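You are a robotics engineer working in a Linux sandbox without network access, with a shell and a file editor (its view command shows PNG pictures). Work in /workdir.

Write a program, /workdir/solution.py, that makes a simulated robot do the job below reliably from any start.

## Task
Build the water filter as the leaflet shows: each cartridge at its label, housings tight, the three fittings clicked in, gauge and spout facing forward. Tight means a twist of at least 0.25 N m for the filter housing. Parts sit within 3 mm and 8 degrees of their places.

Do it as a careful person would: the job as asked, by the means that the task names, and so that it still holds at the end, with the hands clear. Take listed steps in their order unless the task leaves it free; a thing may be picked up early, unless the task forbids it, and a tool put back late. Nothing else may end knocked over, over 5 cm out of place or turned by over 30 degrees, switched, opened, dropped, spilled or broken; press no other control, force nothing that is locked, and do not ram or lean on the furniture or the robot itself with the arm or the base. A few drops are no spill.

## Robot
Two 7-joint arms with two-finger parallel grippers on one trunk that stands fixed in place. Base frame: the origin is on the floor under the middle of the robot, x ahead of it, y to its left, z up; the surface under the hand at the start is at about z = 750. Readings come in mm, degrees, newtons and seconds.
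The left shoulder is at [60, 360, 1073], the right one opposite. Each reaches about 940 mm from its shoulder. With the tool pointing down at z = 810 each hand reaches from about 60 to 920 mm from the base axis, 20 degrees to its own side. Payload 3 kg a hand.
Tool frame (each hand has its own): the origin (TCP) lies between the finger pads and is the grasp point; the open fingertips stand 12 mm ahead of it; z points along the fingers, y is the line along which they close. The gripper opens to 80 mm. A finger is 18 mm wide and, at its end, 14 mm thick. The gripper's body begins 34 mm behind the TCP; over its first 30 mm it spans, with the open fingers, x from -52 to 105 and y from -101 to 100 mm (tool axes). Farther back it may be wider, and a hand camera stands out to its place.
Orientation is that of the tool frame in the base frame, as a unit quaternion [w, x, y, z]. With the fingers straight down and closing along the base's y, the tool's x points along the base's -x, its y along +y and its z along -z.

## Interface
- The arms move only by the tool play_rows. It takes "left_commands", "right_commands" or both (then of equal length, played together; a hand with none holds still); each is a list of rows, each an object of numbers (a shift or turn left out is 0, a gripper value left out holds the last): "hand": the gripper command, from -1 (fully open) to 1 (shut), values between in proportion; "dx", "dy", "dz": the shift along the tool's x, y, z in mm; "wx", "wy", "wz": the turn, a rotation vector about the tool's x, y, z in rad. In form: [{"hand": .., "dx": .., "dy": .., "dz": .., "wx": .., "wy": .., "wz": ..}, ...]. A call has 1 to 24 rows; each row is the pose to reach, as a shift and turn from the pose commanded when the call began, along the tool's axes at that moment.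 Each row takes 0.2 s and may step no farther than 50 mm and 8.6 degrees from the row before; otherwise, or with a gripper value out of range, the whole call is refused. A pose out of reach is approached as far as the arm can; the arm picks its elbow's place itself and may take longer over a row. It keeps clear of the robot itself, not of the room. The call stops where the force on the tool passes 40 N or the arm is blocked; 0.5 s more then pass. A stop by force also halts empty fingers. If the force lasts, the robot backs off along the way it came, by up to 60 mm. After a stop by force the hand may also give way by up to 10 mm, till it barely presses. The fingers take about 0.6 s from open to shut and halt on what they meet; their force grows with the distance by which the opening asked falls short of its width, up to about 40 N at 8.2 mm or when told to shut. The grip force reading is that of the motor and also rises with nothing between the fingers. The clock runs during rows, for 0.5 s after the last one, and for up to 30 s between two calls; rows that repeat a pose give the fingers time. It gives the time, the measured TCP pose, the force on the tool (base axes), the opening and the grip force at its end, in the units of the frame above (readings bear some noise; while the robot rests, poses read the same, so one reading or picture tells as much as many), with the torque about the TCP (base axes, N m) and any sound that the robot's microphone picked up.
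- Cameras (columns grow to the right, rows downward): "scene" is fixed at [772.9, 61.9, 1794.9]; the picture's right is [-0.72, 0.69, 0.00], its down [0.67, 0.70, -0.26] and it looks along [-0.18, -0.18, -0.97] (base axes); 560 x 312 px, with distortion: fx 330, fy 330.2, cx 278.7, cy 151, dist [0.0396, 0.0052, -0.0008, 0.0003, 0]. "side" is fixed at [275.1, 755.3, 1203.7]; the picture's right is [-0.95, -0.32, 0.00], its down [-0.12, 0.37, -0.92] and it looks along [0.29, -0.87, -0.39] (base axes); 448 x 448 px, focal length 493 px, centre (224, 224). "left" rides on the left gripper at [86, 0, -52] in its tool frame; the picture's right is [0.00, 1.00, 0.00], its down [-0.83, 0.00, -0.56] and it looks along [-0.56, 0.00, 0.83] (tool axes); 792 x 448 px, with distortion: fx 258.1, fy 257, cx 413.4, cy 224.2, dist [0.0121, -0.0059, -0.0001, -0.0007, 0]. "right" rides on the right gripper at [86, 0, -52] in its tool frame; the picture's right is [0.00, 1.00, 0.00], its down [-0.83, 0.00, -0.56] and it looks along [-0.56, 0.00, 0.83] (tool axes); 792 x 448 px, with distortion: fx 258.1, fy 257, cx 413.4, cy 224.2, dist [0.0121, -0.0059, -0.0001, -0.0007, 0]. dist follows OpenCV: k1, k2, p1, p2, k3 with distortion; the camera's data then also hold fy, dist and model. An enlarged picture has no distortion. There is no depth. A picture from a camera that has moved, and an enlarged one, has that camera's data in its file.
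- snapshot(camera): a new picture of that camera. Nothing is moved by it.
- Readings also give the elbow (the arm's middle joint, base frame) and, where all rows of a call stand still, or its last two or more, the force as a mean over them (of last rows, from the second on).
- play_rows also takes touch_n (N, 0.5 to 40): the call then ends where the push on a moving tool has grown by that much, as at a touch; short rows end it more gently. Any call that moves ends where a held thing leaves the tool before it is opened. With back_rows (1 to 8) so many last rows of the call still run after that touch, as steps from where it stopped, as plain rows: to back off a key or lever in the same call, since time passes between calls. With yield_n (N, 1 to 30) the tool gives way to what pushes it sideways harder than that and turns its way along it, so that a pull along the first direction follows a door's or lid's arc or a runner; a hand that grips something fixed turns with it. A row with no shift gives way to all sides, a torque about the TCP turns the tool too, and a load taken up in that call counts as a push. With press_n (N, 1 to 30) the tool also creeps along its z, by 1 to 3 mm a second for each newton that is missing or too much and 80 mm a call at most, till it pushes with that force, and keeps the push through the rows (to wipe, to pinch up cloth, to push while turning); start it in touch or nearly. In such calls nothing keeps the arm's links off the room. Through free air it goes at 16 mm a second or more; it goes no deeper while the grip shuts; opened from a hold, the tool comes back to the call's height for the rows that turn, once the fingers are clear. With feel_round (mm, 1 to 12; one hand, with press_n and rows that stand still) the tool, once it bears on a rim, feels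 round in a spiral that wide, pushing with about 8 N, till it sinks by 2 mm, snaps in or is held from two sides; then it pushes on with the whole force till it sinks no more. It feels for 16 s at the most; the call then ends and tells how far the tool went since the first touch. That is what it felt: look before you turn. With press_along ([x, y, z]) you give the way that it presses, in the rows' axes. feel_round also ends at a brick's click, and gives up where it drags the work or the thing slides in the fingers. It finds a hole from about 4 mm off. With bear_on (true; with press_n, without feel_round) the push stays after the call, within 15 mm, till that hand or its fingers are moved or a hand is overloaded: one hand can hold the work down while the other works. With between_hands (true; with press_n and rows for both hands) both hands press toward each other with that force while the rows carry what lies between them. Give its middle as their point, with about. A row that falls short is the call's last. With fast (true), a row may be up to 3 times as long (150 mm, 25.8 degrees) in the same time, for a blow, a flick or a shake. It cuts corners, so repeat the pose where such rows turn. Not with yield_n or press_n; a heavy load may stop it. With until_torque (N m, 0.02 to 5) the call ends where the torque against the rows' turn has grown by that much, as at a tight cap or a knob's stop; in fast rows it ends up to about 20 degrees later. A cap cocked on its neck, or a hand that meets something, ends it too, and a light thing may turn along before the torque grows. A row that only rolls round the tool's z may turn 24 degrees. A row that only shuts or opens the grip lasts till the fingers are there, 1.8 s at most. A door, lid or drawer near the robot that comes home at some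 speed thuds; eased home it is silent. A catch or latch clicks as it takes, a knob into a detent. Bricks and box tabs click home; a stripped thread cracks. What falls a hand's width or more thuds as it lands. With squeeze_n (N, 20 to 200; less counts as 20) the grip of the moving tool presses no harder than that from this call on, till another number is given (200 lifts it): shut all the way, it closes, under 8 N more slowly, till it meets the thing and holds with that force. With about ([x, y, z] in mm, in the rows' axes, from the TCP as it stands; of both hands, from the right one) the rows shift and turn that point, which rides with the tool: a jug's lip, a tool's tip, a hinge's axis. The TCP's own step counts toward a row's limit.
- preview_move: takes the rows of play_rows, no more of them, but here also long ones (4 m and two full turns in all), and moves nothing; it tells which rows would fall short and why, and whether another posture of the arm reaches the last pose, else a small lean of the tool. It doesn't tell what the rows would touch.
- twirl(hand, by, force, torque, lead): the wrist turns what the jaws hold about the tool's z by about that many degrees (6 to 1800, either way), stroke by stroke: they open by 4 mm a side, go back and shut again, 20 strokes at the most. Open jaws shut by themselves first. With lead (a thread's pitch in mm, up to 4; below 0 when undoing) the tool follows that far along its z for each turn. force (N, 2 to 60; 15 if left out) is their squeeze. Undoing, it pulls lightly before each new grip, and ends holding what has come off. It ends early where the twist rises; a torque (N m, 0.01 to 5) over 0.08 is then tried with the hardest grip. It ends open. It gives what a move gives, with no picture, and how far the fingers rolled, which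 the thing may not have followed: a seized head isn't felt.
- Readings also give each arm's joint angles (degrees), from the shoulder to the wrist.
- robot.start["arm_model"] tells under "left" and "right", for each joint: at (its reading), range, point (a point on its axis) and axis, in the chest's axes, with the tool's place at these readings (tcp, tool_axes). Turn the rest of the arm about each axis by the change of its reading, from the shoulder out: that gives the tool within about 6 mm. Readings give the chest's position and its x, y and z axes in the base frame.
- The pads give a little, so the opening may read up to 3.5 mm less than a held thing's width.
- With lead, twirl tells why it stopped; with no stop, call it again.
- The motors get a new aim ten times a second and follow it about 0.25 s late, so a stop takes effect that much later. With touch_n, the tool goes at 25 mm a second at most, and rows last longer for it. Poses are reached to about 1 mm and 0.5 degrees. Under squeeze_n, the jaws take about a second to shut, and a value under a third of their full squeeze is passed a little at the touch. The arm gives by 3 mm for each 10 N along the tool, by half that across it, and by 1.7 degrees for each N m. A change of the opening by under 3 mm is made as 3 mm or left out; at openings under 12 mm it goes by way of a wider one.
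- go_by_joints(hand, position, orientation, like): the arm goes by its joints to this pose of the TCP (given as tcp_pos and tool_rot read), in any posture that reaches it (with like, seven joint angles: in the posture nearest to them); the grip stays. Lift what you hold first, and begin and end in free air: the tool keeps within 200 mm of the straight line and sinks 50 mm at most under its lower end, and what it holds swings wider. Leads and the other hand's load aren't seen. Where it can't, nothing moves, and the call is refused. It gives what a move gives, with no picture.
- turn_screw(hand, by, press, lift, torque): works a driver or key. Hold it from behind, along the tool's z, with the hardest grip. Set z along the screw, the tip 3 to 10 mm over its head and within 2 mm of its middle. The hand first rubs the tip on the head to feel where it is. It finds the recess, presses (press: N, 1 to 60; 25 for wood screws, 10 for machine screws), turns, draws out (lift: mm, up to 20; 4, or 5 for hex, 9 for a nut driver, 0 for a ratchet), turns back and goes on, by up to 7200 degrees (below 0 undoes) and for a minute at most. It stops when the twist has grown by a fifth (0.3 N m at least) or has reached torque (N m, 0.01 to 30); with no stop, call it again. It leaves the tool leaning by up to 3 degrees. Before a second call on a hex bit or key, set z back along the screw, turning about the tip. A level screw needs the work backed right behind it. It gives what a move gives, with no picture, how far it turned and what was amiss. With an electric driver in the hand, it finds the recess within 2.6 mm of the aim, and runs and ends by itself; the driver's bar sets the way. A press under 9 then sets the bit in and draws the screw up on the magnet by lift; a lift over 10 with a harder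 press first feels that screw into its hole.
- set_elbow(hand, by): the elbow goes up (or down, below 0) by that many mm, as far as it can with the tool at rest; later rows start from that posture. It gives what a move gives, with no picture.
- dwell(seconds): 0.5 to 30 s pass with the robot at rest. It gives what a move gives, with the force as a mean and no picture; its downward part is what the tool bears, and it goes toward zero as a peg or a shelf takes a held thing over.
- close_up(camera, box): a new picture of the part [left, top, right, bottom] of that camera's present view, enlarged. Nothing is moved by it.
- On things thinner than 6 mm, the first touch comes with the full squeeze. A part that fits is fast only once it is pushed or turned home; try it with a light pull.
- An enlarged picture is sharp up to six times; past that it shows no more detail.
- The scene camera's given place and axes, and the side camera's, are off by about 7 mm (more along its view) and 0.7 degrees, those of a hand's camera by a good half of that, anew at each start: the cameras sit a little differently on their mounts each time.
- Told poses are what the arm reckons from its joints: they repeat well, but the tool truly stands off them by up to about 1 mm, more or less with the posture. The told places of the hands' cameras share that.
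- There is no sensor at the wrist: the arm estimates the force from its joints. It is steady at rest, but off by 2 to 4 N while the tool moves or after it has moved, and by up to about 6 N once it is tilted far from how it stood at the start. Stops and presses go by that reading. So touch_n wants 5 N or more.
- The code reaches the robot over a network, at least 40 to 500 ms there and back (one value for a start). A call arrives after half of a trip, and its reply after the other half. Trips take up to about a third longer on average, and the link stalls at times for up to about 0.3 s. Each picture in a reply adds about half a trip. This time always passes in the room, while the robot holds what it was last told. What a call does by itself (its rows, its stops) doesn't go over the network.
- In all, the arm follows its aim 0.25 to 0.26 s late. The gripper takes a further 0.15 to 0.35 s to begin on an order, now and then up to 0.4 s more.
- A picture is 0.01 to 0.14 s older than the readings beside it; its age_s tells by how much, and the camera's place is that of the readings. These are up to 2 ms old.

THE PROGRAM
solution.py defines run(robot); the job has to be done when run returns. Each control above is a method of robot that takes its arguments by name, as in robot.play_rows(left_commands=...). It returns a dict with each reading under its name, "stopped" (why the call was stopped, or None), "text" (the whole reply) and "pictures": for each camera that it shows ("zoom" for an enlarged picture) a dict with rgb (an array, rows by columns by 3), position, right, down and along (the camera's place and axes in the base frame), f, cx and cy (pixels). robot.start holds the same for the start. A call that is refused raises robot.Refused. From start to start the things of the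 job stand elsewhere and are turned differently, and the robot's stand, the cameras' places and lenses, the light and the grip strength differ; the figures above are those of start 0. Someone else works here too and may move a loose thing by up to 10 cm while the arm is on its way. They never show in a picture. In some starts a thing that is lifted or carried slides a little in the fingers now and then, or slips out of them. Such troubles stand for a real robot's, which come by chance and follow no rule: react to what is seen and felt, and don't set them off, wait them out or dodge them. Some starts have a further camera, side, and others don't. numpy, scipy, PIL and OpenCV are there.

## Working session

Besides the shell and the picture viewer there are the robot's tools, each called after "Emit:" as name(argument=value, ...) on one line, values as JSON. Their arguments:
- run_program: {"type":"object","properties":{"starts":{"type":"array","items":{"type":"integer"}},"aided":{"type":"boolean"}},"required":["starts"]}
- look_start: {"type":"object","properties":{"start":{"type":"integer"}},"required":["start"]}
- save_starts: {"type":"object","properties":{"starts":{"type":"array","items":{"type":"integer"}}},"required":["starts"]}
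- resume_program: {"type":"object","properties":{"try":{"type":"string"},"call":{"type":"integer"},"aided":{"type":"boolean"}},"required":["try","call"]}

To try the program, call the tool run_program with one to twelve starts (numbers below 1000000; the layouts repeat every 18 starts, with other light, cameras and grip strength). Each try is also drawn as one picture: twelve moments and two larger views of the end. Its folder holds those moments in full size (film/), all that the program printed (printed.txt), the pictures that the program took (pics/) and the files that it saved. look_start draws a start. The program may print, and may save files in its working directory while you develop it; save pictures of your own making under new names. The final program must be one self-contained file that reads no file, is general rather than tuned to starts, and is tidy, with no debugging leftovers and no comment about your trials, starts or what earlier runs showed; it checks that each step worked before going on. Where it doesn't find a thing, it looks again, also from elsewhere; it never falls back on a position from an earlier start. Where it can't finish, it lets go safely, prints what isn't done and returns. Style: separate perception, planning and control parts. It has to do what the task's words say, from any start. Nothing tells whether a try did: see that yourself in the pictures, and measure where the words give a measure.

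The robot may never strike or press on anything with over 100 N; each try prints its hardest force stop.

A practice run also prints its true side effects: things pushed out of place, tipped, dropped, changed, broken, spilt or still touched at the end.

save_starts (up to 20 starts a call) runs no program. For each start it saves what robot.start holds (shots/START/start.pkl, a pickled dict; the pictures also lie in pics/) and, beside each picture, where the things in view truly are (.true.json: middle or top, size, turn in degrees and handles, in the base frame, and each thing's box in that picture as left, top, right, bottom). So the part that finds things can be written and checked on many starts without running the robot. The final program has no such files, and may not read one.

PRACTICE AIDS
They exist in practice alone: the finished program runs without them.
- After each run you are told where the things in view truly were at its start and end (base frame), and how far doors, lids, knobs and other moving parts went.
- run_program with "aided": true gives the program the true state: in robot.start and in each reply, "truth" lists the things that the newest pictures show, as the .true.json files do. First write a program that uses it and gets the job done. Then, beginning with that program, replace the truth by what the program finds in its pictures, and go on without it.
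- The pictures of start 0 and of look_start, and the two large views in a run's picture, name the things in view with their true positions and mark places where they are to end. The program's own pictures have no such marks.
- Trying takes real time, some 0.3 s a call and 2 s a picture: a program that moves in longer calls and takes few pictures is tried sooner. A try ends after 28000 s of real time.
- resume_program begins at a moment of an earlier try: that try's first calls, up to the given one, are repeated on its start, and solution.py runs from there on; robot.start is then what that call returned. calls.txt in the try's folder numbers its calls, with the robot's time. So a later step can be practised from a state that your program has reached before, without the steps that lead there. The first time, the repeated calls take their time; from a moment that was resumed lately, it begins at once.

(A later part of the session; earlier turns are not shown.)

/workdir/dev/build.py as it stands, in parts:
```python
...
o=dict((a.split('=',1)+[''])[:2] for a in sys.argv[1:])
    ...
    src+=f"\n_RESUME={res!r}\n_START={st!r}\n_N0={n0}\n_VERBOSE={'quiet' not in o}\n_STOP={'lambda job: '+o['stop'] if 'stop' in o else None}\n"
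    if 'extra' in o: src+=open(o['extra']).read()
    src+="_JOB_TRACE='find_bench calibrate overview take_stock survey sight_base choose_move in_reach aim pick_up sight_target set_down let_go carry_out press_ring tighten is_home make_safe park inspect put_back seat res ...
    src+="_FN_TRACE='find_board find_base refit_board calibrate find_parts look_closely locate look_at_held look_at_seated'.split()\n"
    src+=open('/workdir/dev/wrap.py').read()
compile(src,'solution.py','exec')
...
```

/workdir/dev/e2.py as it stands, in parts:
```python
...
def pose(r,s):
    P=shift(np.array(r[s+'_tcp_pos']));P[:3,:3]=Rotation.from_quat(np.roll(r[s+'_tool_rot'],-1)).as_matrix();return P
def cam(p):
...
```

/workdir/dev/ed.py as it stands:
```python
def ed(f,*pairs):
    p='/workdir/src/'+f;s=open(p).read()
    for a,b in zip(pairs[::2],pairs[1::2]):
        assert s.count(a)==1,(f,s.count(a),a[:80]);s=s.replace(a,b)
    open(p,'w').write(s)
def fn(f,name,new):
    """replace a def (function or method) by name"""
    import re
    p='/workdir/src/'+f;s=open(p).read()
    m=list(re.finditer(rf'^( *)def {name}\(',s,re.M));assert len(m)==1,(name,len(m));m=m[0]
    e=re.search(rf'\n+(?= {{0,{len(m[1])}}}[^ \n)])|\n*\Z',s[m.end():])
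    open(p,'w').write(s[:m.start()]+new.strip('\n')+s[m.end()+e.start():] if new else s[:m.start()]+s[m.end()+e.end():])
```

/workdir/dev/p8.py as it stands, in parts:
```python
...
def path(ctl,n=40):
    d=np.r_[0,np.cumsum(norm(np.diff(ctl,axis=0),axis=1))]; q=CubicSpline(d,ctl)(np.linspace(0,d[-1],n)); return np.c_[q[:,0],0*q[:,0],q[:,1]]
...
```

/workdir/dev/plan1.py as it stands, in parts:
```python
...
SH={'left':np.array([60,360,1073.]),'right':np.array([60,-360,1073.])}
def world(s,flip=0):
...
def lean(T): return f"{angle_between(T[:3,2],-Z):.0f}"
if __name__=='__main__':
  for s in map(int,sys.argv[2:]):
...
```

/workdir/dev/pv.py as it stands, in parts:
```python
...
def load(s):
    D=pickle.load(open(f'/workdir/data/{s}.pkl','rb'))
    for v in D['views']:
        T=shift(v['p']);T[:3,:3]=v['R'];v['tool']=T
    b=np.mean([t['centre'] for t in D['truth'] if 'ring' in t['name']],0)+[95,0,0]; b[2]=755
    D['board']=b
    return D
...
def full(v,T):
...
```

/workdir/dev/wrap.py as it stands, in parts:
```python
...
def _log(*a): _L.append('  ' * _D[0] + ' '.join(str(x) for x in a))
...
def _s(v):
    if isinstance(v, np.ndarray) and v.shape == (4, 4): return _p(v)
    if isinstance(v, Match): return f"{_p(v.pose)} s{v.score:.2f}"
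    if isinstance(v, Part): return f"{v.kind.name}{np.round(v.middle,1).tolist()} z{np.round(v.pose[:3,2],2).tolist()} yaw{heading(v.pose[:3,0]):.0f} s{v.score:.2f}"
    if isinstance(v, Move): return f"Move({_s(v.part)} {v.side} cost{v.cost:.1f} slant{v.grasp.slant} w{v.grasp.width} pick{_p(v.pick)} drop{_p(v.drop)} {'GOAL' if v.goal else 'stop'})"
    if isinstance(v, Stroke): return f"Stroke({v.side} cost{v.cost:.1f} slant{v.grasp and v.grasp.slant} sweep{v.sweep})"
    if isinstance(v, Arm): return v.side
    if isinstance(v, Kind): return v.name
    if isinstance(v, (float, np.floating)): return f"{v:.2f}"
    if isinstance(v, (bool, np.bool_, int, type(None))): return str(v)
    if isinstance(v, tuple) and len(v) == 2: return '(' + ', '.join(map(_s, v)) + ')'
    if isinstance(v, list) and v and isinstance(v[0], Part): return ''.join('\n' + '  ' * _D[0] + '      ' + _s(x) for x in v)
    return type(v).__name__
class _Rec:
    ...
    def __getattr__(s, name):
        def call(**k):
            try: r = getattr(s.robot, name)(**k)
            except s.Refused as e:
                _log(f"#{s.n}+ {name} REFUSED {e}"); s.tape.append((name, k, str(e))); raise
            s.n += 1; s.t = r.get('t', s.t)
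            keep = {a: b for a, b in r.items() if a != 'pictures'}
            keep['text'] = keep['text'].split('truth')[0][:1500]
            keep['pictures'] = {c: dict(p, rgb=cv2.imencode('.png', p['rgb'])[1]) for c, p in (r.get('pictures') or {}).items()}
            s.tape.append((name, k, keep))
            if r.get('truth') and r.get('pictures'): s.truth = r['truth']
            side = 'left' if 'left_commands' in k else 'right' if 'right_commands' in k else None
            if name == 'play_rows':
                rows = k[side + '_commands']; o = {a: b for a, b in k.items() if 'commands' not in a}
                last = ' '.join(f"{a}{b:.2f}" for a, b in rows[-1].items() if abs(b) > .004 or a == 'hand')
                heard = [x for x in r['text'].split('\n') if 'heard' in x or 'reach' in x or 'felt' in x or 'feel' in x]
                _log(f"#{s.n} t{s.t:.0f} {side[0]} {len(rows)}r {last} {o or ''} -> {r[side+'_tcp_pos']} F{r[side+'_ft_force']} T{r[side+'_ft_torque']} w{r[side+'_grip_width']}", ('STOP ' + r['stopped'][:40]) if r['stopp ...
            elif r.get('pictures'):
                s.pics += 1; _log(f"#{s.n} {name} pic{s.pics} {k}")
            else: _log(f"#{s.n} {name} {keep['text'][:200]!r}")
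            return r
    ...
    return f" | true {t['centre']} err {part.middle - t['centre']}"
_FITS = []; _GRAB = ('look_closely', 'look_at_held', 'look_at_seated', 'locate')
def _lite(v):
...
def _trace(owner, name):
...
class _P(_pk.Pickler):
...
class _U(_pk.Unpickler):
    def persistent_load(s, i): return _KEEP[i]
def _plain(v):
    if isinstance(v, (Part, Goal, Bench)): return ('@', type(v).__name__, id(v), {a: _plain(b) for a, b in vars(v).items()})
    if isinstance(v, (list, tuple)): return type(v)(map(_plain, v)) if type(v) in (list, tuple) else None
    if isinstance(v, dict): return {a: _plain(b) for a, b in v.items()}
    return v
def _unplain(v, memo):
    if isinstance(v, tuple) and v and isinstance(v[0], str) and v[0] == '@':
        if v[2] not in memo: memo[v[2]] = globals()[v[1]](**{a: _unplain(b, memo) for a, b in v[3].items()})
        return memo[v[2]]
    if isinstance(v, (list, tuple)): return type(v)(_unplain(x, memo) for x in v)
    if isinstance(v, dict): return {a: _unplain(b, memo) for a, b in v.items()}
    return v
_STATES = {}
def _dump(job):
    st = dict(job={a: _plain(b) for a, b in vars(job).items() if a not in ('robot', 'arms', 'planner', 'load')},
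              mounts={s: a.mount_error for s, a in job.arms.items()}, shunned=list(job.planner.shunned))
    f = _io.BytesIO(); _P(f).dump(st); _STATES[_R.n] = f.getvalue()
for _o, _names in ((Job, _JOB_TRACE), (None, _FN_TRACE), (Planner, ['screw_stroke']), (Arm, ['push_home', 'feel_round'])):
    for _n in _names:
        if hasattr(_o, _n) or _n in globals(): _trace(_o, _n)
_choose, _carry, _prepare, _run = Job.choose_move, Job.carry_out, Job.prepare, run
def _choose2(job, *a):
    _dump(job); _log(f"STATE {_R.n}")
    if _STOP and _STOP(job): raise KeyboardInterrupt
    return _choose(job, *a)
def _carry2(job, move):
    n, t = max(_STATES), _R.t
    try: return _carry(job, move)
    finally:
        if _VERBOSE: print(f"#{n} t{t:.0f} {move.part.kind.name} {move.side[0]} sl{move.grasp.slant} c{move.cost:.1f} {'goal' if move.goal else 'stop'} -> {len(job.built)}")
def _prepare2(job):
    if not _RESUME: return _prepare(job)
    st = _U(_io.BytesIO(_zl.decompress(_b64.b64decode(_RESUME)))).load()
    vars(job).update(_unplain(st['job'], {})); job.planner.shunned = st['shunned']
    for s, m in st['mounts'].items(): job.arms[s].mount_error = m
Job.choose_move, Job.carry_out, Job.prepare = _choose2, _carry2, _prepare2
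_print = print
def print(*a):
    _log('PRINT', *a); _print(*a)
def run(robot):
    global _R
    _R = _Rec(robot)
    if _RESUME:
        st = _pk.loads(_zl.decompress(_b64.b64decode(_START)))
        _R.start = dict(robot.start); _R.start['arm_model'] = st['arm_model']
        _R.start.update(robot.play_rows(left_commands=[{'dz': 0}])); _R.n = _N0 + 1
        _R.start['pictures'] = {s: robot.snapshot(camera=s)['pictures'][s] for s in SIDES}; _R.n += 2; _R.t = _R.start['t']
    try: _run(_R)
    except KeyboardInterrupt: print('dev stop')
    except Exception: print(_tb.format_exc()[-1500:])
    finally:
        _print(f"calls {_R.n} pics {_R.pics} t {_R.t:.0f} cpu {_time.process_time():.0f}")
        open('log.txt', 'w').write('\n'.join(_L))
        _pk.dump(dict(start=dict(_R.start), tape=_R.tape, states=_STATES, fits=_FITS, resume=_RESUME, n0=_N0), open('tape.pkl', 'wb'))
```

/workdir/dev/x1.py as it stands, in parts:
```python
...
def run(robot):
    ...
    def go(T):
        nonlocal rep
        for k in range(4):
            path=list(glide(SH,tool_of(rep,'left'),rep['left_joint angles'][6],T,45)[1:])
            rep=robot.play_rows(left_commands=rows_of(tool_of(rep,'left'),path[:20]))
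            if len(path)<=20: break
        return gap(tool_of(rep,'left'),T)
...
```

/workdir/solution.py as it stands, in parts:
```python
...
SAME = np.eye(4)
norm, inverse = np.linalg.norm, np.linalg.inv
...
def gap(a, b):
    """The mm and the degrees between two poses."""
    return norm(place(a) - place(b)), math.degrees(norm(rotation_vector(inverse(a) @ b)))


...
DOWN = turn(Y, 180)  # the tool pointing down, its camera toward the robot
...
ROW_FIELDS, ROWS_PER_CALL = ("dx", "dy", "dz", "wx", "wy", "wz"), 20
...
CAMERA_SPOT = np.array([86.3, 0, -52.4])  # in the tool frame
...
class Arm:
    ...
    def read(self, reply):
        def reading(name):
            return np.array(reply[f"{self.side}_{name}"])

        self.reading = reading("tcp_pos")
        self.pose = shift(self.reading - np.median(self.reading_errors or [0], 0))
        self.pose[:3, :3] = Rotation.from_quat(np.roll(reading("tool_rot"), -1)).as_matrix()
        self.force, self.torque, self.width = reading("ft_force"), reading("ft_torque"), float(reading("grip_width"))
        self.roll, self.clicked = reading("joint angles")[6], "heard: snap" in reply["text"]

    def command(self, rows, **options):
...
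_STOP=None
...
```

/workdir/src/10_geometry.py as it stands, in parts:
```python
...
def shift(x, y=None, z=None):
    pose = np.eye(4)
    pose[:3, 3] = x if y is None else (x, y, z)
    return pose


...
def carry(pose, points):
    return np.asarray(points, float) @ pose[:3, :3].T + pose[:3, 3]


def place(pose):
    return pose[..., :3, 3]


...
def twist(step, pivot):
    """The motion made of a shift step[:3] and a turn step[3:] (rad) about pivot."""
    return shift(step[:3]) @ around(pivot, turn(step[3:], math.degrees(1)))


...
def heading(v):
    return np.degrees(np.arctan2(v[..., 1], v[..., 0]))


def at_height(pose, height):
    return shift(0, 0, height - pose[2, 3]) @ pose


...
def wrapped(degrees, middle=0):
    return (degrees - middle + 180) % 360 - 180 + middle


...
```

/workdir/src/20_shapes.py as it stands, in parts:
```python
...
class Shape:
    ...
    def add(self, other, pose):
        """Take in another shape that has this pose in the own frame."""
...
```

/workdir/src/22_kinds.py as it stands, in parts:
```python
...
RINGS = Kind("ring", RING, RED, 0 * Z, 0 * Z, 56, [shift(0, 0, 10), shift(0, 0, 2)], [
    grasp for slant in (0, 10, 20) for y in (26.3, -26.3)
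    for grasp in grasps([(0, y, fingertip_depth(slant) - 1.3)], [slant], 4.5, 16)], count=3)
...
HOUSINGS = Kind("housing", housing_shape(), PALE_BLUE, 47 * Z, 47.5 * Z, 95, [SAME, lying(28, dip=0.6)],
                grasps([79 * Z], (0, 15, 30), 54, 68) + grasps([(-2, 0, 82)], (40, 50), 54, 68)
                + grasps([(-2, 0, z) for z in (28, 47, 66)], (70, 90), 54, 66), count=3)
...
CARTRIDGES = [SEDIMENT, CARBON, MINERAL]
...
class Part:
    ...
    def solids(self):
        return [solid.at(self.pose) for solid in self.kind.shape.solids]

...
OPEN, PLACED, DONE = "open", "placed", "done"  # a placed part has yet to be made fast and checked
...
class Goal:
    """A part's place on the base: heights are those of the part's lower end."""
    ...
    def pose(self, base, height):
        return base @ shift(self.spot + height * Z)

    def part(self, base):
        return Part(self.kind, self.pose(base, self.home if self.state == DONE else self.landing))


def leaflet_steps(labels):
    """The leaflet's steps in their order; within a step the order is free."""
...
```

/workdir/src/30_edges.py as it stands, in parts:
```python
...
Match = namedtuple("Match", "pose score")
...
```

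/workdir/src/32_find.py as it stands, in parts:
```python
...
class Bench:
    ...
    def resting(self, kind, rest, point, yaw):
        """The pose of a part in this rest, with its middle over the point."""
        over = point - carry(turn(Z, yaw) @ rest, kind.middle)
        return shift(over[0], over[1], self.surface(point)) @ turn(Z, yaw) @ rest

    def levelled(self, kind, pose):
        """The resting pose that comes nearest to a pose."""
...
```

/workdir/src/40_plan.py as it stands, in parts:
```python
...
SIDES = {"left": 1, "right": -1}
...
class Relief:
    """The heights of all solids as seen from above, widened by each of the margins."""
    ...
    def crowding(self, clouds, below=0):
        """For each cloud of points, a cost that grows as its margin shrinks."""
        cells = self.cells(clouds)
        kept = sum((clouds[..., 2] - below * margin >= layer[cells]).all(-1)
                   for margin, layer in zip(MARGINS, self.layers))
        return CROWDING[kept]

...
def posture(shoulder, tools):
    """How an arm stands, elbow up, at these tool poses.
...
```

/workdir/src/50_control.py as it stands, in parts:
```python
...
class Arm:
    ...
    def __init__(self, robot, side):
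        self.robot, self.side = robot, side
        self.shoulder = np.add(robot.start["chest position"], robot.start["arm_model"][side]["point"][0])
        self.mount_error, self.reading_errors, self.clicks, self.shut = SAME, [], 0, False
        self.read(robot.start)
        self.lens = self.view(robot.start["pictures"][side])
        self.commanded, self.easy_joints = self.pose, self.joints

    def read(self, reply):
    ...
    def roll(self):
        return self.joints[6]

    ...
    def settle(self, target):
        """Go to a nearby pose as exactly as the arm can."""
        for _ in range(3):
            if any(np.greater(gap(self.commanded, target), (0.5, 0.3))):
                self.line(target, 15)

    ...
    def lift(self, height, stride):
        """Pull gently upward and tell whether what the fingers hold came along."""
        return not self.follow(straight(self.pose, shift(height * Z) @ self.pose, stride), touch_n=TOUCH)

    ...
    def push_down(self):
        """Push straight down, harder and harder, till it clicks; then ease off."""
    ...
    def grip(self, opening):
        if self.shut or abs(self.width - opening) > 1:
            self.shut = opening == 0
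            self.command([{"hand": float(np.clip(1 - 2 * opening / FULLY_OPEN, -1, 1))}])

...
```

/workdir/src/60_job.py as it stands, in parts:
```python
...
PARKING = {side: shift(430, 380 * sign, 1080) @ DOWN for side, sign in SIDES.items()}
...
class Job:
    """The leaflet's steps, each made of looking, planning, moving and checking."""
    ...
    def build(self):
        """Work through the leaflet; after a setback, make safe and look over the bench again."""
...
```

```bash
        self.world, self.load, self.surveys = None, None, 0

    # ---- getting about

    def travel(self, arm, target):
        if target is not PARKING[arm.side]:
            self.make_way(arm)
        points = hand_outline(5 * math.ceil(arm.width / 5))[0]
        loaded = self.load is not None and self.load.move.side == arm.side
        if loaded:
            points = np.vstack([points, carry(self.load.hold, self.load.move.part.kind.outline)])
        relief = Relief(self.world.bench.solids(self.world.parts()))
        arm.fly(*route(arm.shoulder, arm.pose, arm.roll, target, points, relief, loaded))

    def park(self, arm):
        if gap(arm.pose, PARKING[arm.side])[0] > 30:
            self.travel(arm, PARKING[arm.side])
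            if np.abs(arm.joints - arm.easy_joints)[[2, 4]].max() > 35:
                arm.unwind(PARKING[arm.side])

    def make_way(self, arm):
        for other in self.arms.values():
            if other is not arm:
                self.park(other)

    def in_reach(self, arm, tools):
        """Whether the robot's own preview finds that the arm can go through these tool poses."""
        self.make_way(arm)
        above = at_height(tools[0], max(tools[0][2, 3], 900))
        way = glide(arm.shoulder, arm.pose, arm.roll, above, 44)[::-5][::-1]
        short = arm.shortfall([*way, *tools])
        if short is not None:
            self.planner.shunned.append((arm.side, tools[np.clip(short - len(way), 0, len(tools) - 1)]))
        return short is None

    @contextlib.contextmanager
    def trying(self, arm, tool):
        """Have the planner shun a tool pose if what is done at it gets blocked."""
        try:
            yield
        except Blocked:
            self.planner.shunned.append((arm.side, tool))
            raise

    # ---- looking

    def find_bench(self):
        for yaw in (None, 0, 30, -30):
            for arm in self.arms.values() if yaw is not None else ():
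                arm.fly(glide(arm.shoulder, arm.pose, arm.roll, PARKING[arm.side] @ turn(Z, yaw), 44)[1:])
            views = [arm.snapshot() for arm in self.arms.values()]
            board = find_board(views)
            base = find_base(views, board.pose)
            if min(board.score, base.score) > LIKELY:
                return Bench(board.pose, base.pose)
        raise Setback("the base is not to be seen")

    def calibrate(self, arm):
        """Learn how the hand's camera sits, from pictures of the base."""
        def picture(x, y, z, yaw, lean):
            tool = bench.base @ shift(x, y * sign, z) @ turn(Z, yaw * sign) @ turn(Y, -lean) @ DOWN
            self.travel(arm, within_reach(arm.shoulder, tool))
            return arm.zoom(carry(bench.base, lattice((-65, 35), (-150, 150), (0, 30))))

        bench, sign = self.world.bench, SIDES[arm.side]
        for z in (170, 195):
            arm.mount_error = SAME
            rolled = [picture(-86, 60, z, yaw * sign - 12, 0) for yaw in (-80, 0, 80)]
            tilted = [[picture(-130, 120, z, -35, 22)], [picture(-40, -20, z + 20, 10, -15)]]
            mount_error, base = calibrate([rolled, *tilted], bench.base)
            if base.score > 0.5:
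                arm.mount_error, bench.base = mount_error, level(base.pose)
                return
            bench.base = find_base([arm.snapshot()], bench.board).pose
        raise Setback(f"the {arm.side} camera does not show the base clearly")

    def overview(self, arm):
        """Pictures of the arm's side of the board, from other places at each survey."""
        views, yaw = [], (0, 25, -25)[self.surveys % 3]
        for x, y in LOOKOUTS[arm.side]:
            tool = self.world.bench.board @ shift(x, y - 2 * yaw, LOOKOUT_HEIGHT) @ turn(Z, yaw) @ DOWN
            self.travel(arm, within_reach(arm.shoulder, tool))
            views.append(arm.snapshot())
        return views

    def survey(self):
        """Look over the whole bench; the first time, also calibrate the cameras and read the labels."""
        first, views = self.surveys == 0, []
        if first:
            self.world = World(self.find_bench(), leaflet_steps(CARTRIDGES))
        for arm in self.arms.values():
            if first:
                self.calibrate(arm)
            views += self.overview(arm)
        if first:
            self.world.steps = leaflet_steps(read_labels(views, self.world.bench.base))
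        self.world.take_stock(views)
        self.surveys += 1

    def sight_base(self, arm, spot, blockers=()):
        """Refit the base to a picture of the part of it around a spot (base frame)."""
        bench = self.world.bench
        region = np.clip(spot + lattice((-70, 50), (-110, 110), (0, 60)), (-70, -155, 0), (35, 155, 60))
        base = locate(assembly(self.world.goals), bench.base, spot, arm.zoom(carry(bench.base, region)), blockers, 0.5)
        if base.score < LIKELY:
            raise Setback("the base is not where it was")
        bench.base = base.pose

    # ---- moving one part

    def choose_move(self, goals):
        """The next move toward the first of these goals that allows one."""
        world = self.world
        for goal in goals:
            in_the_way = world.in_the_way(goal)
            parts = [part for part in world.loose if part.kind is goal.kind and set(in_the_way) <= {part}]
            for _ in range(4 if parts else 0):
                move = min((self.planner.next_move(part, goal, world.bench, world.parts(but=part)) for part in parts),
                           key=lambda option: option.cost)
                if np.isinf(move.cost):
                    break
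                if all(self.in_reach(self.arms[move.side], [tool]) for tool in (move.pick, move.drop)):
                    return move
        raise Setback(f"no {goals[0].kind.name} is seen where a hand can take it")

    def aim(self, arm, move):
        """Look at the part from above; the tool pose that takes it, or None if the move needs a new plan."""
        part, world = move.part, self.world
        self.travel(arm, shift(45 * Z) @ run_up(move.pick))
        arm.grip(move.grasp.opening)
        seen = look_closely(part, [arm.zoom(part.outline, 14)], world.bench, world.blockers(but=part))
        if seen.score < LIKELY + 0.05:
            world.doubted.append(part)
            raise Setback(f"the {part.kind.name} is not where it was")
        believed, part.pose = part.pose, seen.pose
        if apart(part.kind, believed, seen.pose) > 6:
            return None
        if part.kind.round:
            slide = shift(part.middle - carry(believed, part.kind.middle))
            return around(part.middle, tilt(believed[:3, 2], seen.pose[:3, 2])) @ slide @ move.pick
        return seen.pose @ inverse(believed) @ move.pick

    def pick_up(self, arm, move, tool):
        part, grasp = move.part, move.grasp
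        probe = 2.5 * (part.kind is RINGS)  # a ring is pinched just over the top that it lies on
        arm.settle(at_height(run_up(tool), arm.height))
        if arm.feel(run_up(tool), shift(-probe * Z) @ tool, slack=3 + probe) > 3 + probe:
            raise Blocked(f"the fingers met something beside the {part.kind.name}")
        arm.settle(at_height(tool, arm.height + 0.7) if probe else tool)
        arm.grip(0)
        if abs(arm.width - grasp.width) > 2.5:
            raise Blocked(f"the fingers did not close on the {part.kind.name}")
        hold = inverse(arm.pose) @ tool @ inverse(grasp.pose)
        hold[1, 3] = inverse(grasp.pose)[1, 3]  # the fingers centre what they close on
        if not any(arm.lift(16, 4) for _ in range(2)):
            raise Blocked(f"the {part.kind.name} does not come free")
        self.world.loose.remove(part)
        self.load = Load(move, hold)

    def holds(self, arm):
        return self.load is not None and arm.shut and abs(arm.width - self.load.move.grasp.width) < 3.5

    def sight_target(self, arm, target, goal):
        """Look at the held part and at where it goes; the part's pose there, as now seen."""
        (move, hold), bench = self.load, self.world.bench
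        kind, tool = move.part.kind, target @ inverse(hold)
        self.travel(arm, shift(20 * Z - 25 * unit(tool[:3, 0] * (1, 1, 0))) @ tool)
        held = look_at_held(kind, hold, arm.zoom(carry(arm.pose @ hold, kind.outline), 10))
        if held.score < LIKELY or not self.holds(arm):
            raise Setback(f"the {kind.name} is not seen in the fingers")
        self.load = Load(move, held.pose)
        blockers = Part(kind, arm.pose @ held.pose).solids
        if goal:
            before = bench.base
            self.sight_base(arm, goal.spot, blockers)
            return bench.base @ inverse(before) @ target
        if in_holder(kind, target):
            holder = shift(place(target) - place(kind.rests[0]))
            seen = locate(HOLDER, holder, 0 * Z, arm.zoom(place(holder)[None], 40), blockers, 0.1)
            return seen.pose @ inverse(holder) @ target if seen.score > LIKELY else target
        return target

    def set_down(self, arm, target, goal=None):
        """Lower the held part onto or into its target; a fitting is pushed into its port till it clicks."""
        kind, clicks = self.load.move.part.kind, arm.clicks
        guided, latching = goal or in_holder(kind, target), goal and kind.stem
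        for _ in range(3):
            target = self.sight_target(arm, target, goal)
            tool = target @ inverse(self.load.hold)
            arm.settle(at_height(tool, arm.height))
            arm.feel(shift(-4 * Z) @ tool, slack=7)
            if guided and kind is not RINGS and arm.height > tool[2, 3] + 4:
                arm.feel_round()
                arm.feel(at_height(arm.pose, tool[2, 3] - 4), slack=7)
            landed = arm.height < tool[2, 3] + (4 if guided else 7)
            if latching and landed and arm.clicks == clicks:
                arm.push_down()
            if (arm.clicks > clicks or not arm.lift(8, 1.5)) if latching else landed:
                return
        raise Blocked(f"the {kind.name} does not go into its place")

    def let_go(self, arm, goal=None):
        """Open the hand and back away from the part, which is now on its seat or loose."""
        (move, hold), self.load = self.load, None
        kind = move.part.kind
        if goal:
            goal.state = DONE if kind.stem else PLACED
        else:
            self.world.loose.append(Part(kind, self.world.bench.levelled(kind, arm.pose @ hold)))
        if kind is RINGS:
            arm.release_ring(-np.sign(hold[1, 3]))
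        else:
            arm.grip(move.grasp.opening)
        arm.line(run_up(arm.pose), 12)

    def carry_out(self, move):
        arm = self.arms[move.side]
        with self.trying(arm, move.pick):
            tool = self.aim(arm, move)
            if tool is None:
                return
            self.pick_up(arm, move, tool)
        with self.trying(arm, move.drop):
            self.set_down(arm, move.drop @ inverse(move.grasp.pose), move.goal)
            self.let_go(arm, move.goal)
            if move.goal and move.goal.state == PLACED and move.part.kind is not HOUSINGS:
                self.finish(arm, move.goal)

    # ---- making parts fast

    def finish(self, arm, goal):
        """Press a ring down, and see that the part is at home; the hand is over the seat."""
        world = self.world
        if goal.kind is RINGS:
            self.press_ring(arm, goal)
        self.travel(arm, shift(30 * Z) @ arm.pose)
        self.sight_base(arm, goal.spot, goal.part(world.bench.base).solids)
        home = goal.pose(world.bench.base, goal.home)
        seen = look_at_seated(goal.kind, home, arm.zoom(carry(home, goal.kind.outline), 12), world.blockers(but=goal))
        if seen.score < LIKELY or apart(goal.kind, seen.pose, home) > 3.5:
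            goal.state = OPEN
            world.loose.append(Part(goal.kind, *seen))
            raise Blocked(f"the {goal.kind.name} is not seated")
        goal.state = DONE

    def revisit(self, goal):
        """Bring a hand over a part that is on its seat, and finish it."""
        costs, tools = self.planner.seatings(goal, self.world.bench, self.world.parts(but=goal))
        if np.isinf(costs.min()):
            raise Setback(f"no hand gets to the {goal.kind.name} on its seat")
        best = np.unravel_index(costs.argmin(), costs.shape)
        arm = self.arms[list(SIDES)[best[0]]]
        with self.trying(arm, tools[best]):
            self.travel(arm, run_up(tools[best]))
            self.sight_base(arm, goal.spot, goal.part(self.world.bench.base).solids)
            self.finish(arm, goal)

    def press_ring(self, arm, goal):
        """Push a ring down its boss with both fingertips."""
        slant = angle_between(arm.pose[:3, 2], -Z)
        tips = place(goal.pose(self.world.bench.base, goal.home + 2.2 + fingertip_depth(slant)))
        tool = shift(tips - place(arm.pose)) @ arm.pose
        arm.grip(49)
        arm.settle(at_height(tool, arm.height))
        arm.feel(shift(-3 * Z) @ tool, slack=4.5)

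    def choose_stroke(self, goal):
        world = self.world
        home = goal.pose(world.bench.base, goal.home)
        relief = Relief(world.bench.solids([part for part in world.parts()
                                            if norm((part.middle - place(home))[:2]) > 20]))
        for _ in range(4):
            stroke = self.planner.screw_stroke(home, relief)
            if np.isinf(stroke.cost):
                break
            angles = spaced(0, stroke.sweep, 25)
            if self.in_reach(self.arms[stroke.side], [home @ turn(Z, -angle) @ stroke.start for angle in angles]):
                return stroke
        raise Setback("no hand can turn the housing")

    def screw(self, arm, goal, stroke):
        """Grip the housing, turn it by one stroke and let go; tell whether it is tight."""
        axis, start = stroke.grasp.pose[2, :3], arm.pose
        quick = 7.5 if stroke.grasp.slant else 20
        arm.grip(0)
        if abs(arm.width - stroke.grasp.width) > 2.5:
            goal.state = OPEN if arm.width < 45 else PLACED
            raise Blocked("the housing is not between the fingers")
        brisk = float(np.clip(THREAD_TURN - 180 - goal.turned, 0, stroke.sweep))
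        resists = (arm.spin(axis, brisk, THREAD_PITCH, quick, until_torque=0.6)
                   or arm.spin(axis, stroke.sweep - brisk, THREAD_PITCH, 4, until_torque=0.45))
        if resists:
            arm.wring(axis, TIGHT + 0.25)
        swept = wrapped(heading(start[:3, 1]) - heading(arm.pose[:3, 1]), 150)
        goal.turned += max(swept, 20)
        loaded = arm.torque[2]
        arm.grip(stroke.grasp.opening - 4)
        if resists and loaded - arm.torque[2] > TIGHT:
            return True
        arm.spin(axis, -swept, THREAD_PITCH, quick)
        return False

    def tighten(self, goal):
        """Screw a housing down its whole thread till it is tight."""
        stroke, bench = self.choose_stroke(goal), self.world.bench
        arm = self.arms[stroke.side]
        start = goal.pose(bench.base, goal.home + 2) @ stroke.start
        with self.trying(arm, start):
            self.travel(arm, shift(50 * Z) @ around(carry(bench.base, goal.spot), turn(Z, -stroke.sweep / 2)) @ start)
            arm.grip(stroke.grasp.opening - 4)
            self.sight_base(arm, goal.spot, goal.part(bench.base).solids)
            start = goal.pose(bench.base, goal.home + 2) @ stroke.start
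            self.travel(arm, start)
            arm.settle(at_height(start, arm.height))
            if arm.feel(start) > 3:
                raise Blocked("the fingers met the housing's top")
            while goal.turned < 1.6 * THREAD_TURN:
                arm.settle(start)
                if self.screw(arm, goal, stroke):
                    arm.line(shift(40 * Z) @ arm.pose, 12)
                    goal.state = DONE
                    return
        goal.state, goal.turned = OPEN, 0
        raise Setback("the housing does not get tight")

    # ---- the whole

    def put_back(self, arm):
        move = self.load.move
        try:
            self.set_down(arm, move.part.pose)
        except Setback:
            if not self.holds(arm):
                raise
            self.travel(arm, move.pick)
            arm.settle(at_height(move.pick, arm.height))
            arm.feel(shift(-3 * Z) @ move.pick, slack=6)
        self.let_go(arm)

    def make_safe(self):
        """Put down whatever a hand holds and take both hands clear."""
        if self.load and self.holds(self.arms[self.load.move.side]):
            self.put_back(self.arms[self.load.move.side])
        self.load = None
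        for arm in self.arms.values():
            if arm.shut:
                arm.grip(arm.width + 12)
            if arm.height < 940:
                arm.line(at_height(arm.pose, 945), 20)
        for arm in self.arms.values() if self.world else ():
            try:
                self.park(arm)
            except Blocked:
                arm.unwind(PARKING[arm.side])

    def advance(self):
        """Do the next thing that the leaflet asks for."""
        goals = self.world.due()
        placed = next((goal for goal in goals if goal.state == PLACED), None)
        if placed is None:
            self.carry_out(self.choose_move(goals))
        elif placed.kind is HOUSINGS:
            self.tighten(placed)
        else:
            self.revisit(placed)

    def build(self):
        """Work through the leaflet; after a setback, make safe and look over the bench again."""
        setbacks, unsure = 0, True
        for _ in range(MOST_ROUNDS):
            try:
                if unsure:
                    self.make_safe()
                    self.survey()
                    unsure = False
                if not self.world.due():
                    return
                self.advance()
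            except Setback as setback:
                print(f"Setback: {setback}.")
                setbacks, unsure = setbacks + 1, True
                if setbacks > MOST_SETBACKS:
                    return

    def report(self):
        goals = self.world.goals if self.world else itertools.chain(*leaflet_steps(CARTRIDGES))
        missing = [goal.kind.name for goal in goals if goal.state != DONE]
        print(f"Not done: {', '.join(missing)}." if missing else "The water filter is built.")


def run(robot):
    job = Job(robot)
    job.build()
    for _ in range(2):
        with contextlib.suppress(Setback):
            job.make_safe()
    job.report()
E
python - <<'E'
import sys; sys.path.insert(0,'/workdir/dev')
from ed import ed,fn
ed('22_kinds.py','''@dataclass(eq=False)
class Part:''','''def in_holder(kind, pose):
    return kind.stem and pose[2, 2] > 0.5


@dataclass(eq=False)
class Part:''')
ed('32_find.py','if kind.stem and rest[2, 2] > 0.5:','if in_holder(kind, rest):')
E
```

```text
dev/plan1.py:31:            else: m.part.pose=m.target; txt+=f"@{'up' if m.part.upright else 'ly'}({m.part.middle[0]-bench.board[0,3]:.0f},{m.part.middle[1]-bench.board[1,3]:.0f})"
dev/plan2.py:23:        else: m.part.pose=m.target
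```

```bash
cd /workdir; python - <<'E'
import sys; sys.path.insert(0,'/workdir/dev')
from ed import ed,fn
ed('60_job.py','''            if latching and landed and arm.clicks == clicks:
                arm.push_down()
            if (arm.clicks > clicks or not arm.lift(8, 1.5)) if latching else landed:
                return
''','''            if landed and latching and arm.clicks == clicks:
                arm.push_down()
            if landed and (not latching or arm.clicks > clicks or not arm.lift(8, 1.5)):
                return
''','''            goal.state = DONE if kind.stem else PLACED
''','''            goal.state, goal.turned = DONE if kind.stem else PLACED, 0
''','''        arm.grip(49)
        arm.settle(at_height(tool, arm.height))
''','''        arm.settle(at_height(tool, arm.height))
        arm.grip(49)
''','''            goal.state = OPEN if arm.width < 45 else PLACED
''','''            goal.state = OPEN if arm.width < 50 else PLACED
''','''        goal.state, goal.turned = OPEN, 0
''','''        goal.state = OPEN
''')
s=open('dev/wrap.py').read()
a=s.index('def _plain(v):'); 
s=s[:a]+'''def _plain(v):
    if isinstance(v, (Part, Goal, Bench, World)): return ('@', type(v).__name__, id(v), {a: _plain(b) for a, b in vars(v).items()})
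    if isinstance(v, (list, tuple)): return type(v)(map(_plain, v)) if type(v) in (list, tuple) else None
    if isinstance(v, dict): return {a: _plain(b) for a, b in v.items()}
    return v
def _unplain(v, memo):
    if isinstance(v, tuple) and v and isinstance(v[0], str) and v[0] == '@':
        if v[2] not in memo: memo[v[2]] = globals()[v[1]](**{a: _unplain(b, memo) for a, b in v[3].items()})
        return memo[v[2]]
    if isinstance(v, (list, tuple)): return type(v)(_unplain(x, memo) for x in v)
    if isinstance(v, dict): return {a: _unplain(b, memo) for a, b in v.items()}
    return v
_STATES = {}
def _dump(job):
    st = dict(job={a: _plain(b) for a, b in vars(job).items() if a not in ('robot', 'arms', 'planner', 'load')},
              mounts={s: (a.mount_error, a.easy_joints) for s, a in job.arms.items()}, shunned=list(job.planner.shunned))
    f = _io.BytesIO(); _P(f).dump(st); _STATES[_R.n] = f.getvalue()
for _o, _names in ((Job, _JOB_TRACE), (None, _FN_TRACE), (World, ['take_stock']), (Planner, ['screw_stroke']), (Arm, ['push_down', 'feel_round', 'wring', 'unwind'])):
    for _n in _names:
        if hasattr(_o, _n) or _n in globals(): _trace(_o, _n)
_advance, _survey, _safe, _run = Job.advance, Job.survey, Job.make_safe, run
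_SUM = []
def _advance2(job):
    _dump(job); _log(f"STATE {_R.n} t{_R.t:.0f} done {sum(g.state == DONE for g in job.world.goals)}")
    if _STOP and _STOP(job) or _R.t > _TMAX: raise KeyboardInterrupt
    return _advance(job)
def _survey2(job):
    global _RESUME
    if _R.t > _TMAX: raise KeyboardInterrupt
    if not _RESUME or job.world: return _survey(job)
    st = _U(_io.BytesIO(_zl.decompress(_b64.b64decode(_RESUME)))).load()
    vars(job).update(_unplain(st['job'], {})); job.planner.shunned = st['shunned']
    for s, m in st['mounts'].items(): job.arms[s].mount_error, job.arms[s].easy_joints = m
def _safe2(job):
    if job.world or not _RESUME: _safe(job)
Job.advance, Job.survey, Job.make_safe = _advance2, _survey2, _safe2
_print = print
def print(*a):
    _log('PRINT', *a); _print(f'#{_R.n} t{_R.t:.0f}', *a)
def run(robot):
    global _R
    _R = _Rec(robot)
    if _RESUME:
        st = _pk.loads(_zl.decompress(_b64.b64decode(_START)))
        _R.start = dict(robot.start); _R.start['arm_model'] = st['arm_model']
        _R.start.update(robot.play_rows(left_commands=[{'dz': 0}])); _R.n = _N0 + 1
        _R.start['pictures'] = {s: robot.snapshot(camera=s)['pictures'][s] for s in SIDES}; _R.n += 2; _R.t = _R.start['t']
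    try: _run(_R)
    except KeyboardInterrupt: print('dev stop')
    except Exception: print(_tb.format_exc()[-900:])
    finally:
        _print(f"calls {_R.n} pics {_R.pics} t {_R.t:.0f} cpu {_time.process_time():.0f}")
        open('log.txt', 'w').write('\\n'.join(_L))
        _pk.dump(dict(start=dict(_R.start), tape=_R.tape, states=_STATES, fits=_FITS, resume=_RESUME, n0=_N0), open('tape.pkl', 'wb'))
'''
s=s.replace("    if isinstance(v, Arm): return v.side\n","    if isinstance(v, Arm): return v.side\n    if isinstance(v, Goal): return f'Goal({v.kind.name} y{v.spot[1]:.0f} {v.state} {v.turned:.0f})'\n")
s=s.replace("_GRAB = ('look_closely', 'look_at_held', 'look_at_seated', 'locate')","_GRAB = ('look_closely', 'look_at_held', 'look_at_seated', 'locate', 'find_parts')")
s=s.replace("else: _log(f\"#{s.n} {name} {keep['text'][:200]!r}\")","else: _log(f\"#{s.n} t{s.t:.0f} {name} {keep['text'][:200]!r}\", r.get(k.get('hand', '') + '_joint angles', ''))")
open('dev/wrap.py','w').write(s)
s=open('dev/build.py').read()
s=s.replace("'find_bench calibrate overview take_stock survey sight_base choose_move in_reach aim pick_up sight_target set_down let_go carry_out press_ring tighten is_home make_safe park inspect put_back seat reseat fasten click_in rescue'","'find_bench calibrate overview survey sight_base choose_move in_reach aim pick_up sight_target set_down let_go carry_out press_ring tighten screw finish revisit make_safe put_back gather_ring'")
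s=s.replace("    if 'extra' in o:","    src+=f\"_TMAX={o.get('tmax',1500)}\\nMOST_SETBACKS={o.get('setbacks',4)}\\n\"\n    if 'extra' in o:")
open('dev/build.py','w').write(s)
E
cat > dev/mock.py <<'E'
"""mock.py SEED TROUBLE starts... : the job against a kinematic stand-in with true perception"""
from plan1 import *
import plan1,pv,traceback
G=vars(pv)
class Mock:
    class Refused(Exception): pass
    def __init__(s,n,rng,trouble):
        s.rng,s.trouble=rng,trouble
        s.bench,s.parts=world(n,n%2); s.t=0;s.calls=0;s.pics=0
        s.cmd={'left':shift(577,242,1101)@DOWN,'right':shift(543,-285,1107)@DOWN}; s.pose=dict(s.cmd)
        s.w={'left':80.,'right':80.}; s.held={}; s.turned={}; s.fixed=set(); s.F={k:0 for k in SIDES}; s.T=dict(s.F); s.heard=''
        s.roll={k:posture(SH[k],s.pose[k][None]).roll[0] for k in SIDES}
        s.start=s.reply(None); s.start.update({'chest position':[0,0,1073],'arm_model':{k:{'point':[SH[k]-[0,0,1073]]} for k in SIDES},'pictures':{k:s.pic(k) for k in SIDES}})
    def pic(s,k):
        T=s.pose[k];R=T[:3,:3];s.pics+=1
        return dict(rgb=np.full((448,792,3),99,np.uint8),position=carry(T,CAMERA_SPOT),right=R@[0,1,0],down=R@[-.83,0,-.56],along=R@[-.56,0,.83],f=258,cx=413,cy=224)
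    def reply(s,stop):
        r=dict(stopped=stop,text='x'+s.heard,t=s.t);s.heard='';s.calls+=1
        for k in SIDES:
            r.update({k+'_tcp_pos':place(s.pose[k])+s.rng.normal(0,.1,3),k+'_tool_rot':np.roll(Rotation.from_matrix(s.pose[k][:3,:3]).as_quat(),1),k+'_ft_force':[0,0,s.F[k]],k+'_ft_torque':[0,0,s.T[k]],k+'_grip_width':s.w[k],k+'_joint angles':[0,0,40*(s.calls%7==0),0,0,0,s.roll[k]]})
        return r
    def snapshot(s,camera): s.t+=.3; return dict(pictures={camera:s.pic(camera)})
    def close_up(s,camera,box):
        assert 0<=box[0]<box[2]<=792 and 0<=box[1]<box[3]<=448,box
        s.t+=.3; return dict(pictures={'zoom':s.pic(camera)})
    def go_by_joints(s,hand,position,orientation,like):
        T=shift(position);T[:3,:3]=Rotation.from_quat(np.roll(orientation,-1)).as_matrix();assert gap(T,PARKING[hand])[1]<1
        s.pose[hand]=s.cmd[hand]=T;return s.reply(None)
    def preview_move(s,**k):
        (rows,)=k.values();assert 0<len(rows)<=24,len(rows)
        return dict(text='left hand would fall short: row 2, 3' if s.rng.random()<s.trouble else 'every row is in reach')
    def floor(s,part):
        for g in sum(leaflet_steps(CARTRIDGES),[]):
            if g.kind is part.kind and part.upright and norm((place(part.pose)-carry(s.bench.base,g.spot))[:2])<3: return s.bench.base[2,3]+(g.home if g.kind is HOUSINGS and s.turned.get(part) else g.landing),g
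        return s.bench.levelled(part.kind,part.pose)[2,3],None
    def play_rows(s,**k):
        side='left' if 'left_commands' in k else 'right';rows=k[side+'_commands'];assert 0<len(rows)<=24,len(rows)
        c0=prev=s.cmd[side];stop=None;s.t+=.8
        Ts=[c0@twist(np.array([r.get(a,0.) for a in ROW_FIELDS]),0*Z) for r in rows]
        for a,b in zip([c0]+Ts,Ts):
            d=gap(a,b);m=inverse(a)@b
            assert d[0]<=50 and d[1]<=(24 if abs(m[2,2])>.999999 else 8.6),(d,rows)
        for r,T in zip(rows,Ts):
            s.t+=max(.2,gap(prev,T)[0]/25*('touch_n' in k));real=T;s.F[side]=0
            if 'hand' in r:
                s.t+=.7;o=(1-r['hand'])*40
                if o>0:
                    if side in s.held:
                        p,_=s.held.pop(side);z,g=s.floor(p)
                        if p not in s.fixed and p not in s.turned:
                            if p.pose[2,3]-z>5: print('   !!released high',p.kind.name,p.pose[2,3]-z)
                            if not g: p.pose=s.bench.levelled(p.kind,p.pose)
                    s.w[side]=o;s.T[side]=0
                else:
                    s.w[side]=0
                    for p in s.parts:
                        for g in p.kind.grasps:
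                            l=inverse(p.pose)@T
                            if p.kind.round: ok=abs(l[2,3]-g.pose[2,3])<7 and abs(norm(l[:2,3])-norm(g.pose[:2,3]))<3 and abs(abs(l[2,1])-abs(g.pose[2,1]))<.2
                            else: ok=gap(l,g.pose)[0]<3 and gap(l,g.pose)[1]<6
                            if ok and (side not in s.held or p.kind is HOUSINGS): s.held[side]=p,inverse(T)@p.pose;s.w[side]=g.width
            if side in s.held:
                p,h=s.held[side];new=T@h;z,g=s.floor(Part(p.kind,new))
                dy=wrapped(heading(prev[:3,1])-heading(T[:3,1]))
                if g and p.kind is HOUSINGS and new[2,3]<z+1 and (dy>1 or p in s.turned):
                    s.turned[p]=s.turned.get(p,0)+dy;s.T[side]=np.clip((s.turned[p]-1086)*.14,0,.9);p.pose=g.pose(s.bench.base,12-7.5*min(s.turned[p],1086)/1086)
                    if s.T[side]>k.get('until_torque',9): stop='torque';s.T[side]=-.4;s.turned[p]=1084
                else:
                    if p in s.fixed: z=p.pose[2,3]
                    if new[2,3]<z:
                        s.F[side]=(z-new[2,3])*3.3;real=shift(0,0,z-new[2,3])@T
                        if g and p.kind.stem and s.F[side]>20 and p not in s.fixed: s.fixed.add(p);s.heard='\nheard: snap'
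                        if s.F[side]>k.get('touch_n',40): stop='touch'
                    p.pose=real@h
                    if new[2,3]>z+20 and p not in s.fixed and s.rng.random()<s.trouble/15:
                        stop='the held thing left the tool';del s.held[side];s.w[side]=0
                        for _ in range(99):
                            q=Part(p.kind,s.bench.resting(p.kind,p.kind.rests[-1],p.middle+s.rng.normal(0,40,3),s.rng.uniform(0,360)))
                            if s.free(q,p): break
                        p.pose=q.pose
            else:
                for p in s.parts:
                    if p.kind is RINGS and s.floor(p)[1] and norm((place(T)-p.middle)[:2])<8 and T[2,3]<800: p.pose=at_height(p.pose,783)
            s.roll[side]=wrapped(posture(SH[side],real[None]).roll[0],s.roll[side]);assert abs(s.roll[side]+45)<175,s.roll
            s.pose[side]=real;s.cmd[side]=prev=real if stop else T
            if stop: break
        return s.reply(stop)
    def free(s,q,p): return np.isfinite(Relief(s.bench.solids([o for o in s.parts if o is not p])).crowding((q.outline+2*Z)[None])[0])
def stub(m):
    near=lambda kind,pose:min((p for p in m.parts if p.kind is kind),key=lambda p:norm(p.middle-carry(pose,kind.middle)))
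    def closely(part,*a):
        p=near(part.kind,part.pose)
        if m.rng.random()<m.trouble and not p.kind.stem:
            q=Part(p.kind,m.bench.levelled(p.kind,shift(*m.rng.normal(0,40,2),0)@p.pose))
            if m.free(q,p): p.pose=q.pose
        return Part(p.kind,p.pose,.9*(norm(p.middle-part.middle)<12))
    bad=lambda:.9*(m.rng.random()>m.trouble/2)
    G.update(find_board=lambda v:Match(m.bench.board,1),refit_board=lambda *a:Match(m.bench.board,1),find_base=lambda *a:Match(m.bench.base,1),
      calibrate=lambda *a:(SAME,Match(m.bench.base,1)),read_labels=lambda *a:CARTRIDGES,look_closely=closely,
      find_parts=lambda kind,v,b,known,*a:[Part(kind,p.pose) for p in m.parts if p.kind is kind and all(o.kind is not kind or norm(o.middle-p.middle)>20 for o in known)],
      locate=lambda sh,pose,*a:Match(pose,bad()),look_at_held=lambda kind,hold,v:Match(list(m.held.values())[0][1] if m.held else hold,bad()),
      look_at_seated=lambda kind,home,*a:Match(near(kind,home).pose,bad()))
if __name__=='__main__':
    for n in map(int,sys.argv[3:]):
        m=Mock(n,np.random.default_rng(int(sys.argv[1])+n),float(sys.argv[2]));stub(m);t0=time.time()
        try: run(m)
        except Exception: print(traceback.format_exc()[-1200:])
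        print(n,f't{m.t:.0f} calls{m.calls} pics{m.pics} cpu{time.time()-t0:.0f}',[int(v) for v in m.turned.values()],len(m.fixed),flush=True)
E
cd dev; (timeout 550 python mock.py 0 0 0 1 4 > /tmp/m0.txt 2>&1 &) ; timeout 550 python mock.py 0 0.08 2 6 12; cat /tmp/m0.txt
```

```text
Setback: the ring is not where it was.
Setback: a part slipped out of the fingers.
Setback: a part slipped out of the fingers.
Setback: no cap is seen where a hand can take it.
Setback: no cap is seen where a hand can take it.
Setback: no cap is seen where a hand can take it.
Setback: no cap is seen where a hand can take it.
Setback: no cap is seen where a hand can take it.
Setback: no cap is seen where a hand can take it.
Setback: no cap is seen where a hand can take it.
Setback: no cap is seen where a hand can take it.
Setback: no cap is seen where a hand can take it.
Setback: no cap is seen where a hand can take it.
Not done: cap, housing, housing, housing, gauge, connector, spout.
2 t579 calls232 pics124 cpu28 [] 0
Setback: a part slipped out of the fingers.
Setback: no mineral is seen where a hand can take it.
Setback: no mineral is seen where a hand can take it.
Setback: no mineral is seen where a hand can take it.
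Setback: no mineral is seen where a hand can take it.
Setback: no mineral is seen where a hand can take it.
Setback: no mineral is seen where a hand can take it.
Setback: no mineral is seen where a hand can take it.
Setback: no mineral is seen where a hand can take it.
Setback: no mineral is seen where a hand can take it.
Setback: no mineral is seen where a hand can take it.
Setback: no mineral is seen where a hand can take it.
Setback: no mineral is seen where a hand can take it.
Not done: mineral, cap, cap, cap, housing, housing, housing, gauge, connector, spout.
6 t461 calls186 pics105 cpu12 [] 0
Setback: a part slipped out of the fingers.
Traceback (most recent call last):
  File "/workdir/dev/mock.py", line 106, in <module>
    try: run(m)
         ~~~^^^
  File "<string>", line 1844, in run
  File "<string>", line 1829, in build
  File "<string>", line 1812, in advance
  File "<string>", line 1675, in carry_out
  File "<string>", line 1641, in set_down
  File "<string>", line 1338, in settle
  File "<string>", line 1332, in line
  File "<string>", line 1328, in fly
  File "<string>", line 1320, in follow
  File "<string>", line 1301, in command
  File "/workdir/dev/mock.py", line 84, in play_rows
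    s.roll[side]=wrapped(posture(SH[side],real[None]).roll[0],s.roll[side]);assert abs(s.roll[side]+45)<175,s.roll
                                                                                   ^^^^^^^^^^^^^^^^^^^^^^^^
AssertionError: {'left': np.float64(-222.4481991328961), 'right': np.float64(-3.0888606923000737)}

12 t189 calls77 pics38 cpu6 [] 0
Traceback (most recent call last):
  File "/workdir/dev/mock.py", line 106, in <module>
    try: run(m)
         ~~~^^^
  File "<string>", line 1844, in run
  File "<string>", line 1829, in build
  File "<string>", line 1812, in advance
  File "<string>", line 1675, in carry_out
  File "<string>", line 1641, in set_down
  File "<string>", line 1338, in settle
  File "<string>", line 1332, in line
  File "<string>", line 1328, in fly
  File "<string>", line 1320, in follow
  File "<string>", line 1301, in command
  File "/workdir/dev/mock.py", line 84, in play_rows
    s.roll[side]=wrapped(posture(SH[side],real[None]).roll[0],s.roll[side]);assert abs(s.roll[side]+45)<175,s.roll
                                                                                   ^^^^^^^^^^^^^^^^^^^^^^^^
AssertionError: {'left': np.float64(135.87099117776654), 'right': np.float64(-3.0977022365041194)}

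0 t75 calls27 pics22 cpu4 [] 0
Traceback (most recent call last):
  File "/workdir/dev/mock.py", line 106, in <module>
    try: run(m)
         ~~~^^^
  File "<string>", line 1844, in run
  File "<string>", line 1829, in build
  File "<string>", line 1812, in advance
  File "<string>", line 1675, in carry_out
  File "<string>", line 1641, in set_down
  File "<string>", line 1338, in settle
  File "<string>", line 1332, in line
  File "<string>", line 1328, in fly
  File "<string>", line 1320, in follow
  File "<string>", line 1301, in command
  File "/workdir/dev/mock.py", line 84, in play_rows
    s.roll[side]=wrapped(posture(SH[side],real[None]).roll[0],s.roll[side]);assert abs(s.roll[side]+45)<175,s.roll
                                                                                   ^^^^^^^^^^^^^^^^^^^^^^^^
AssertionError: {'left': np.float64(-3.092385691684683), 'right': np.float64(133.67396449145042)}

1 t116 calls44 pics27 cpu5 [] 0
Traceback (most recent call last):
  File "/workdir/dev/mock.py", line 106, in <module>
    try: run(m)
         ~~~^^^
  File "<string>", line 1844, in run
  File "<string>", line 1829, in build
  File "<string>", line 1812, in advance
  File "<string>", line 1675, in carry_out
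  File "<string>", line 1641, in set_down
  File "<string>", line 1338, in settle
  File "<string>", line 1332, in line
  File "<string>", line 1328, in fly
  File "<string>", line 1320, in follow
  File "<string>", line 1301, in command
  File "/workdir/dev/mock.py", line 84, in play_rows
    s.roll[side]=wrapped(posture(SH[side],real[None]).roll[0],s.roll[side]);assert abs(s.roll[side]+45)<175,s.roll
                                                                                   ^^^^^^^^^^^^^^^^^^^^^^^^
AssertionError: {'left': np.float64(-222.35899005931435), 'right': np.float64(-3.0957117524090734)}

4 t366 calls137 pics64 cpu15 [] 0
```

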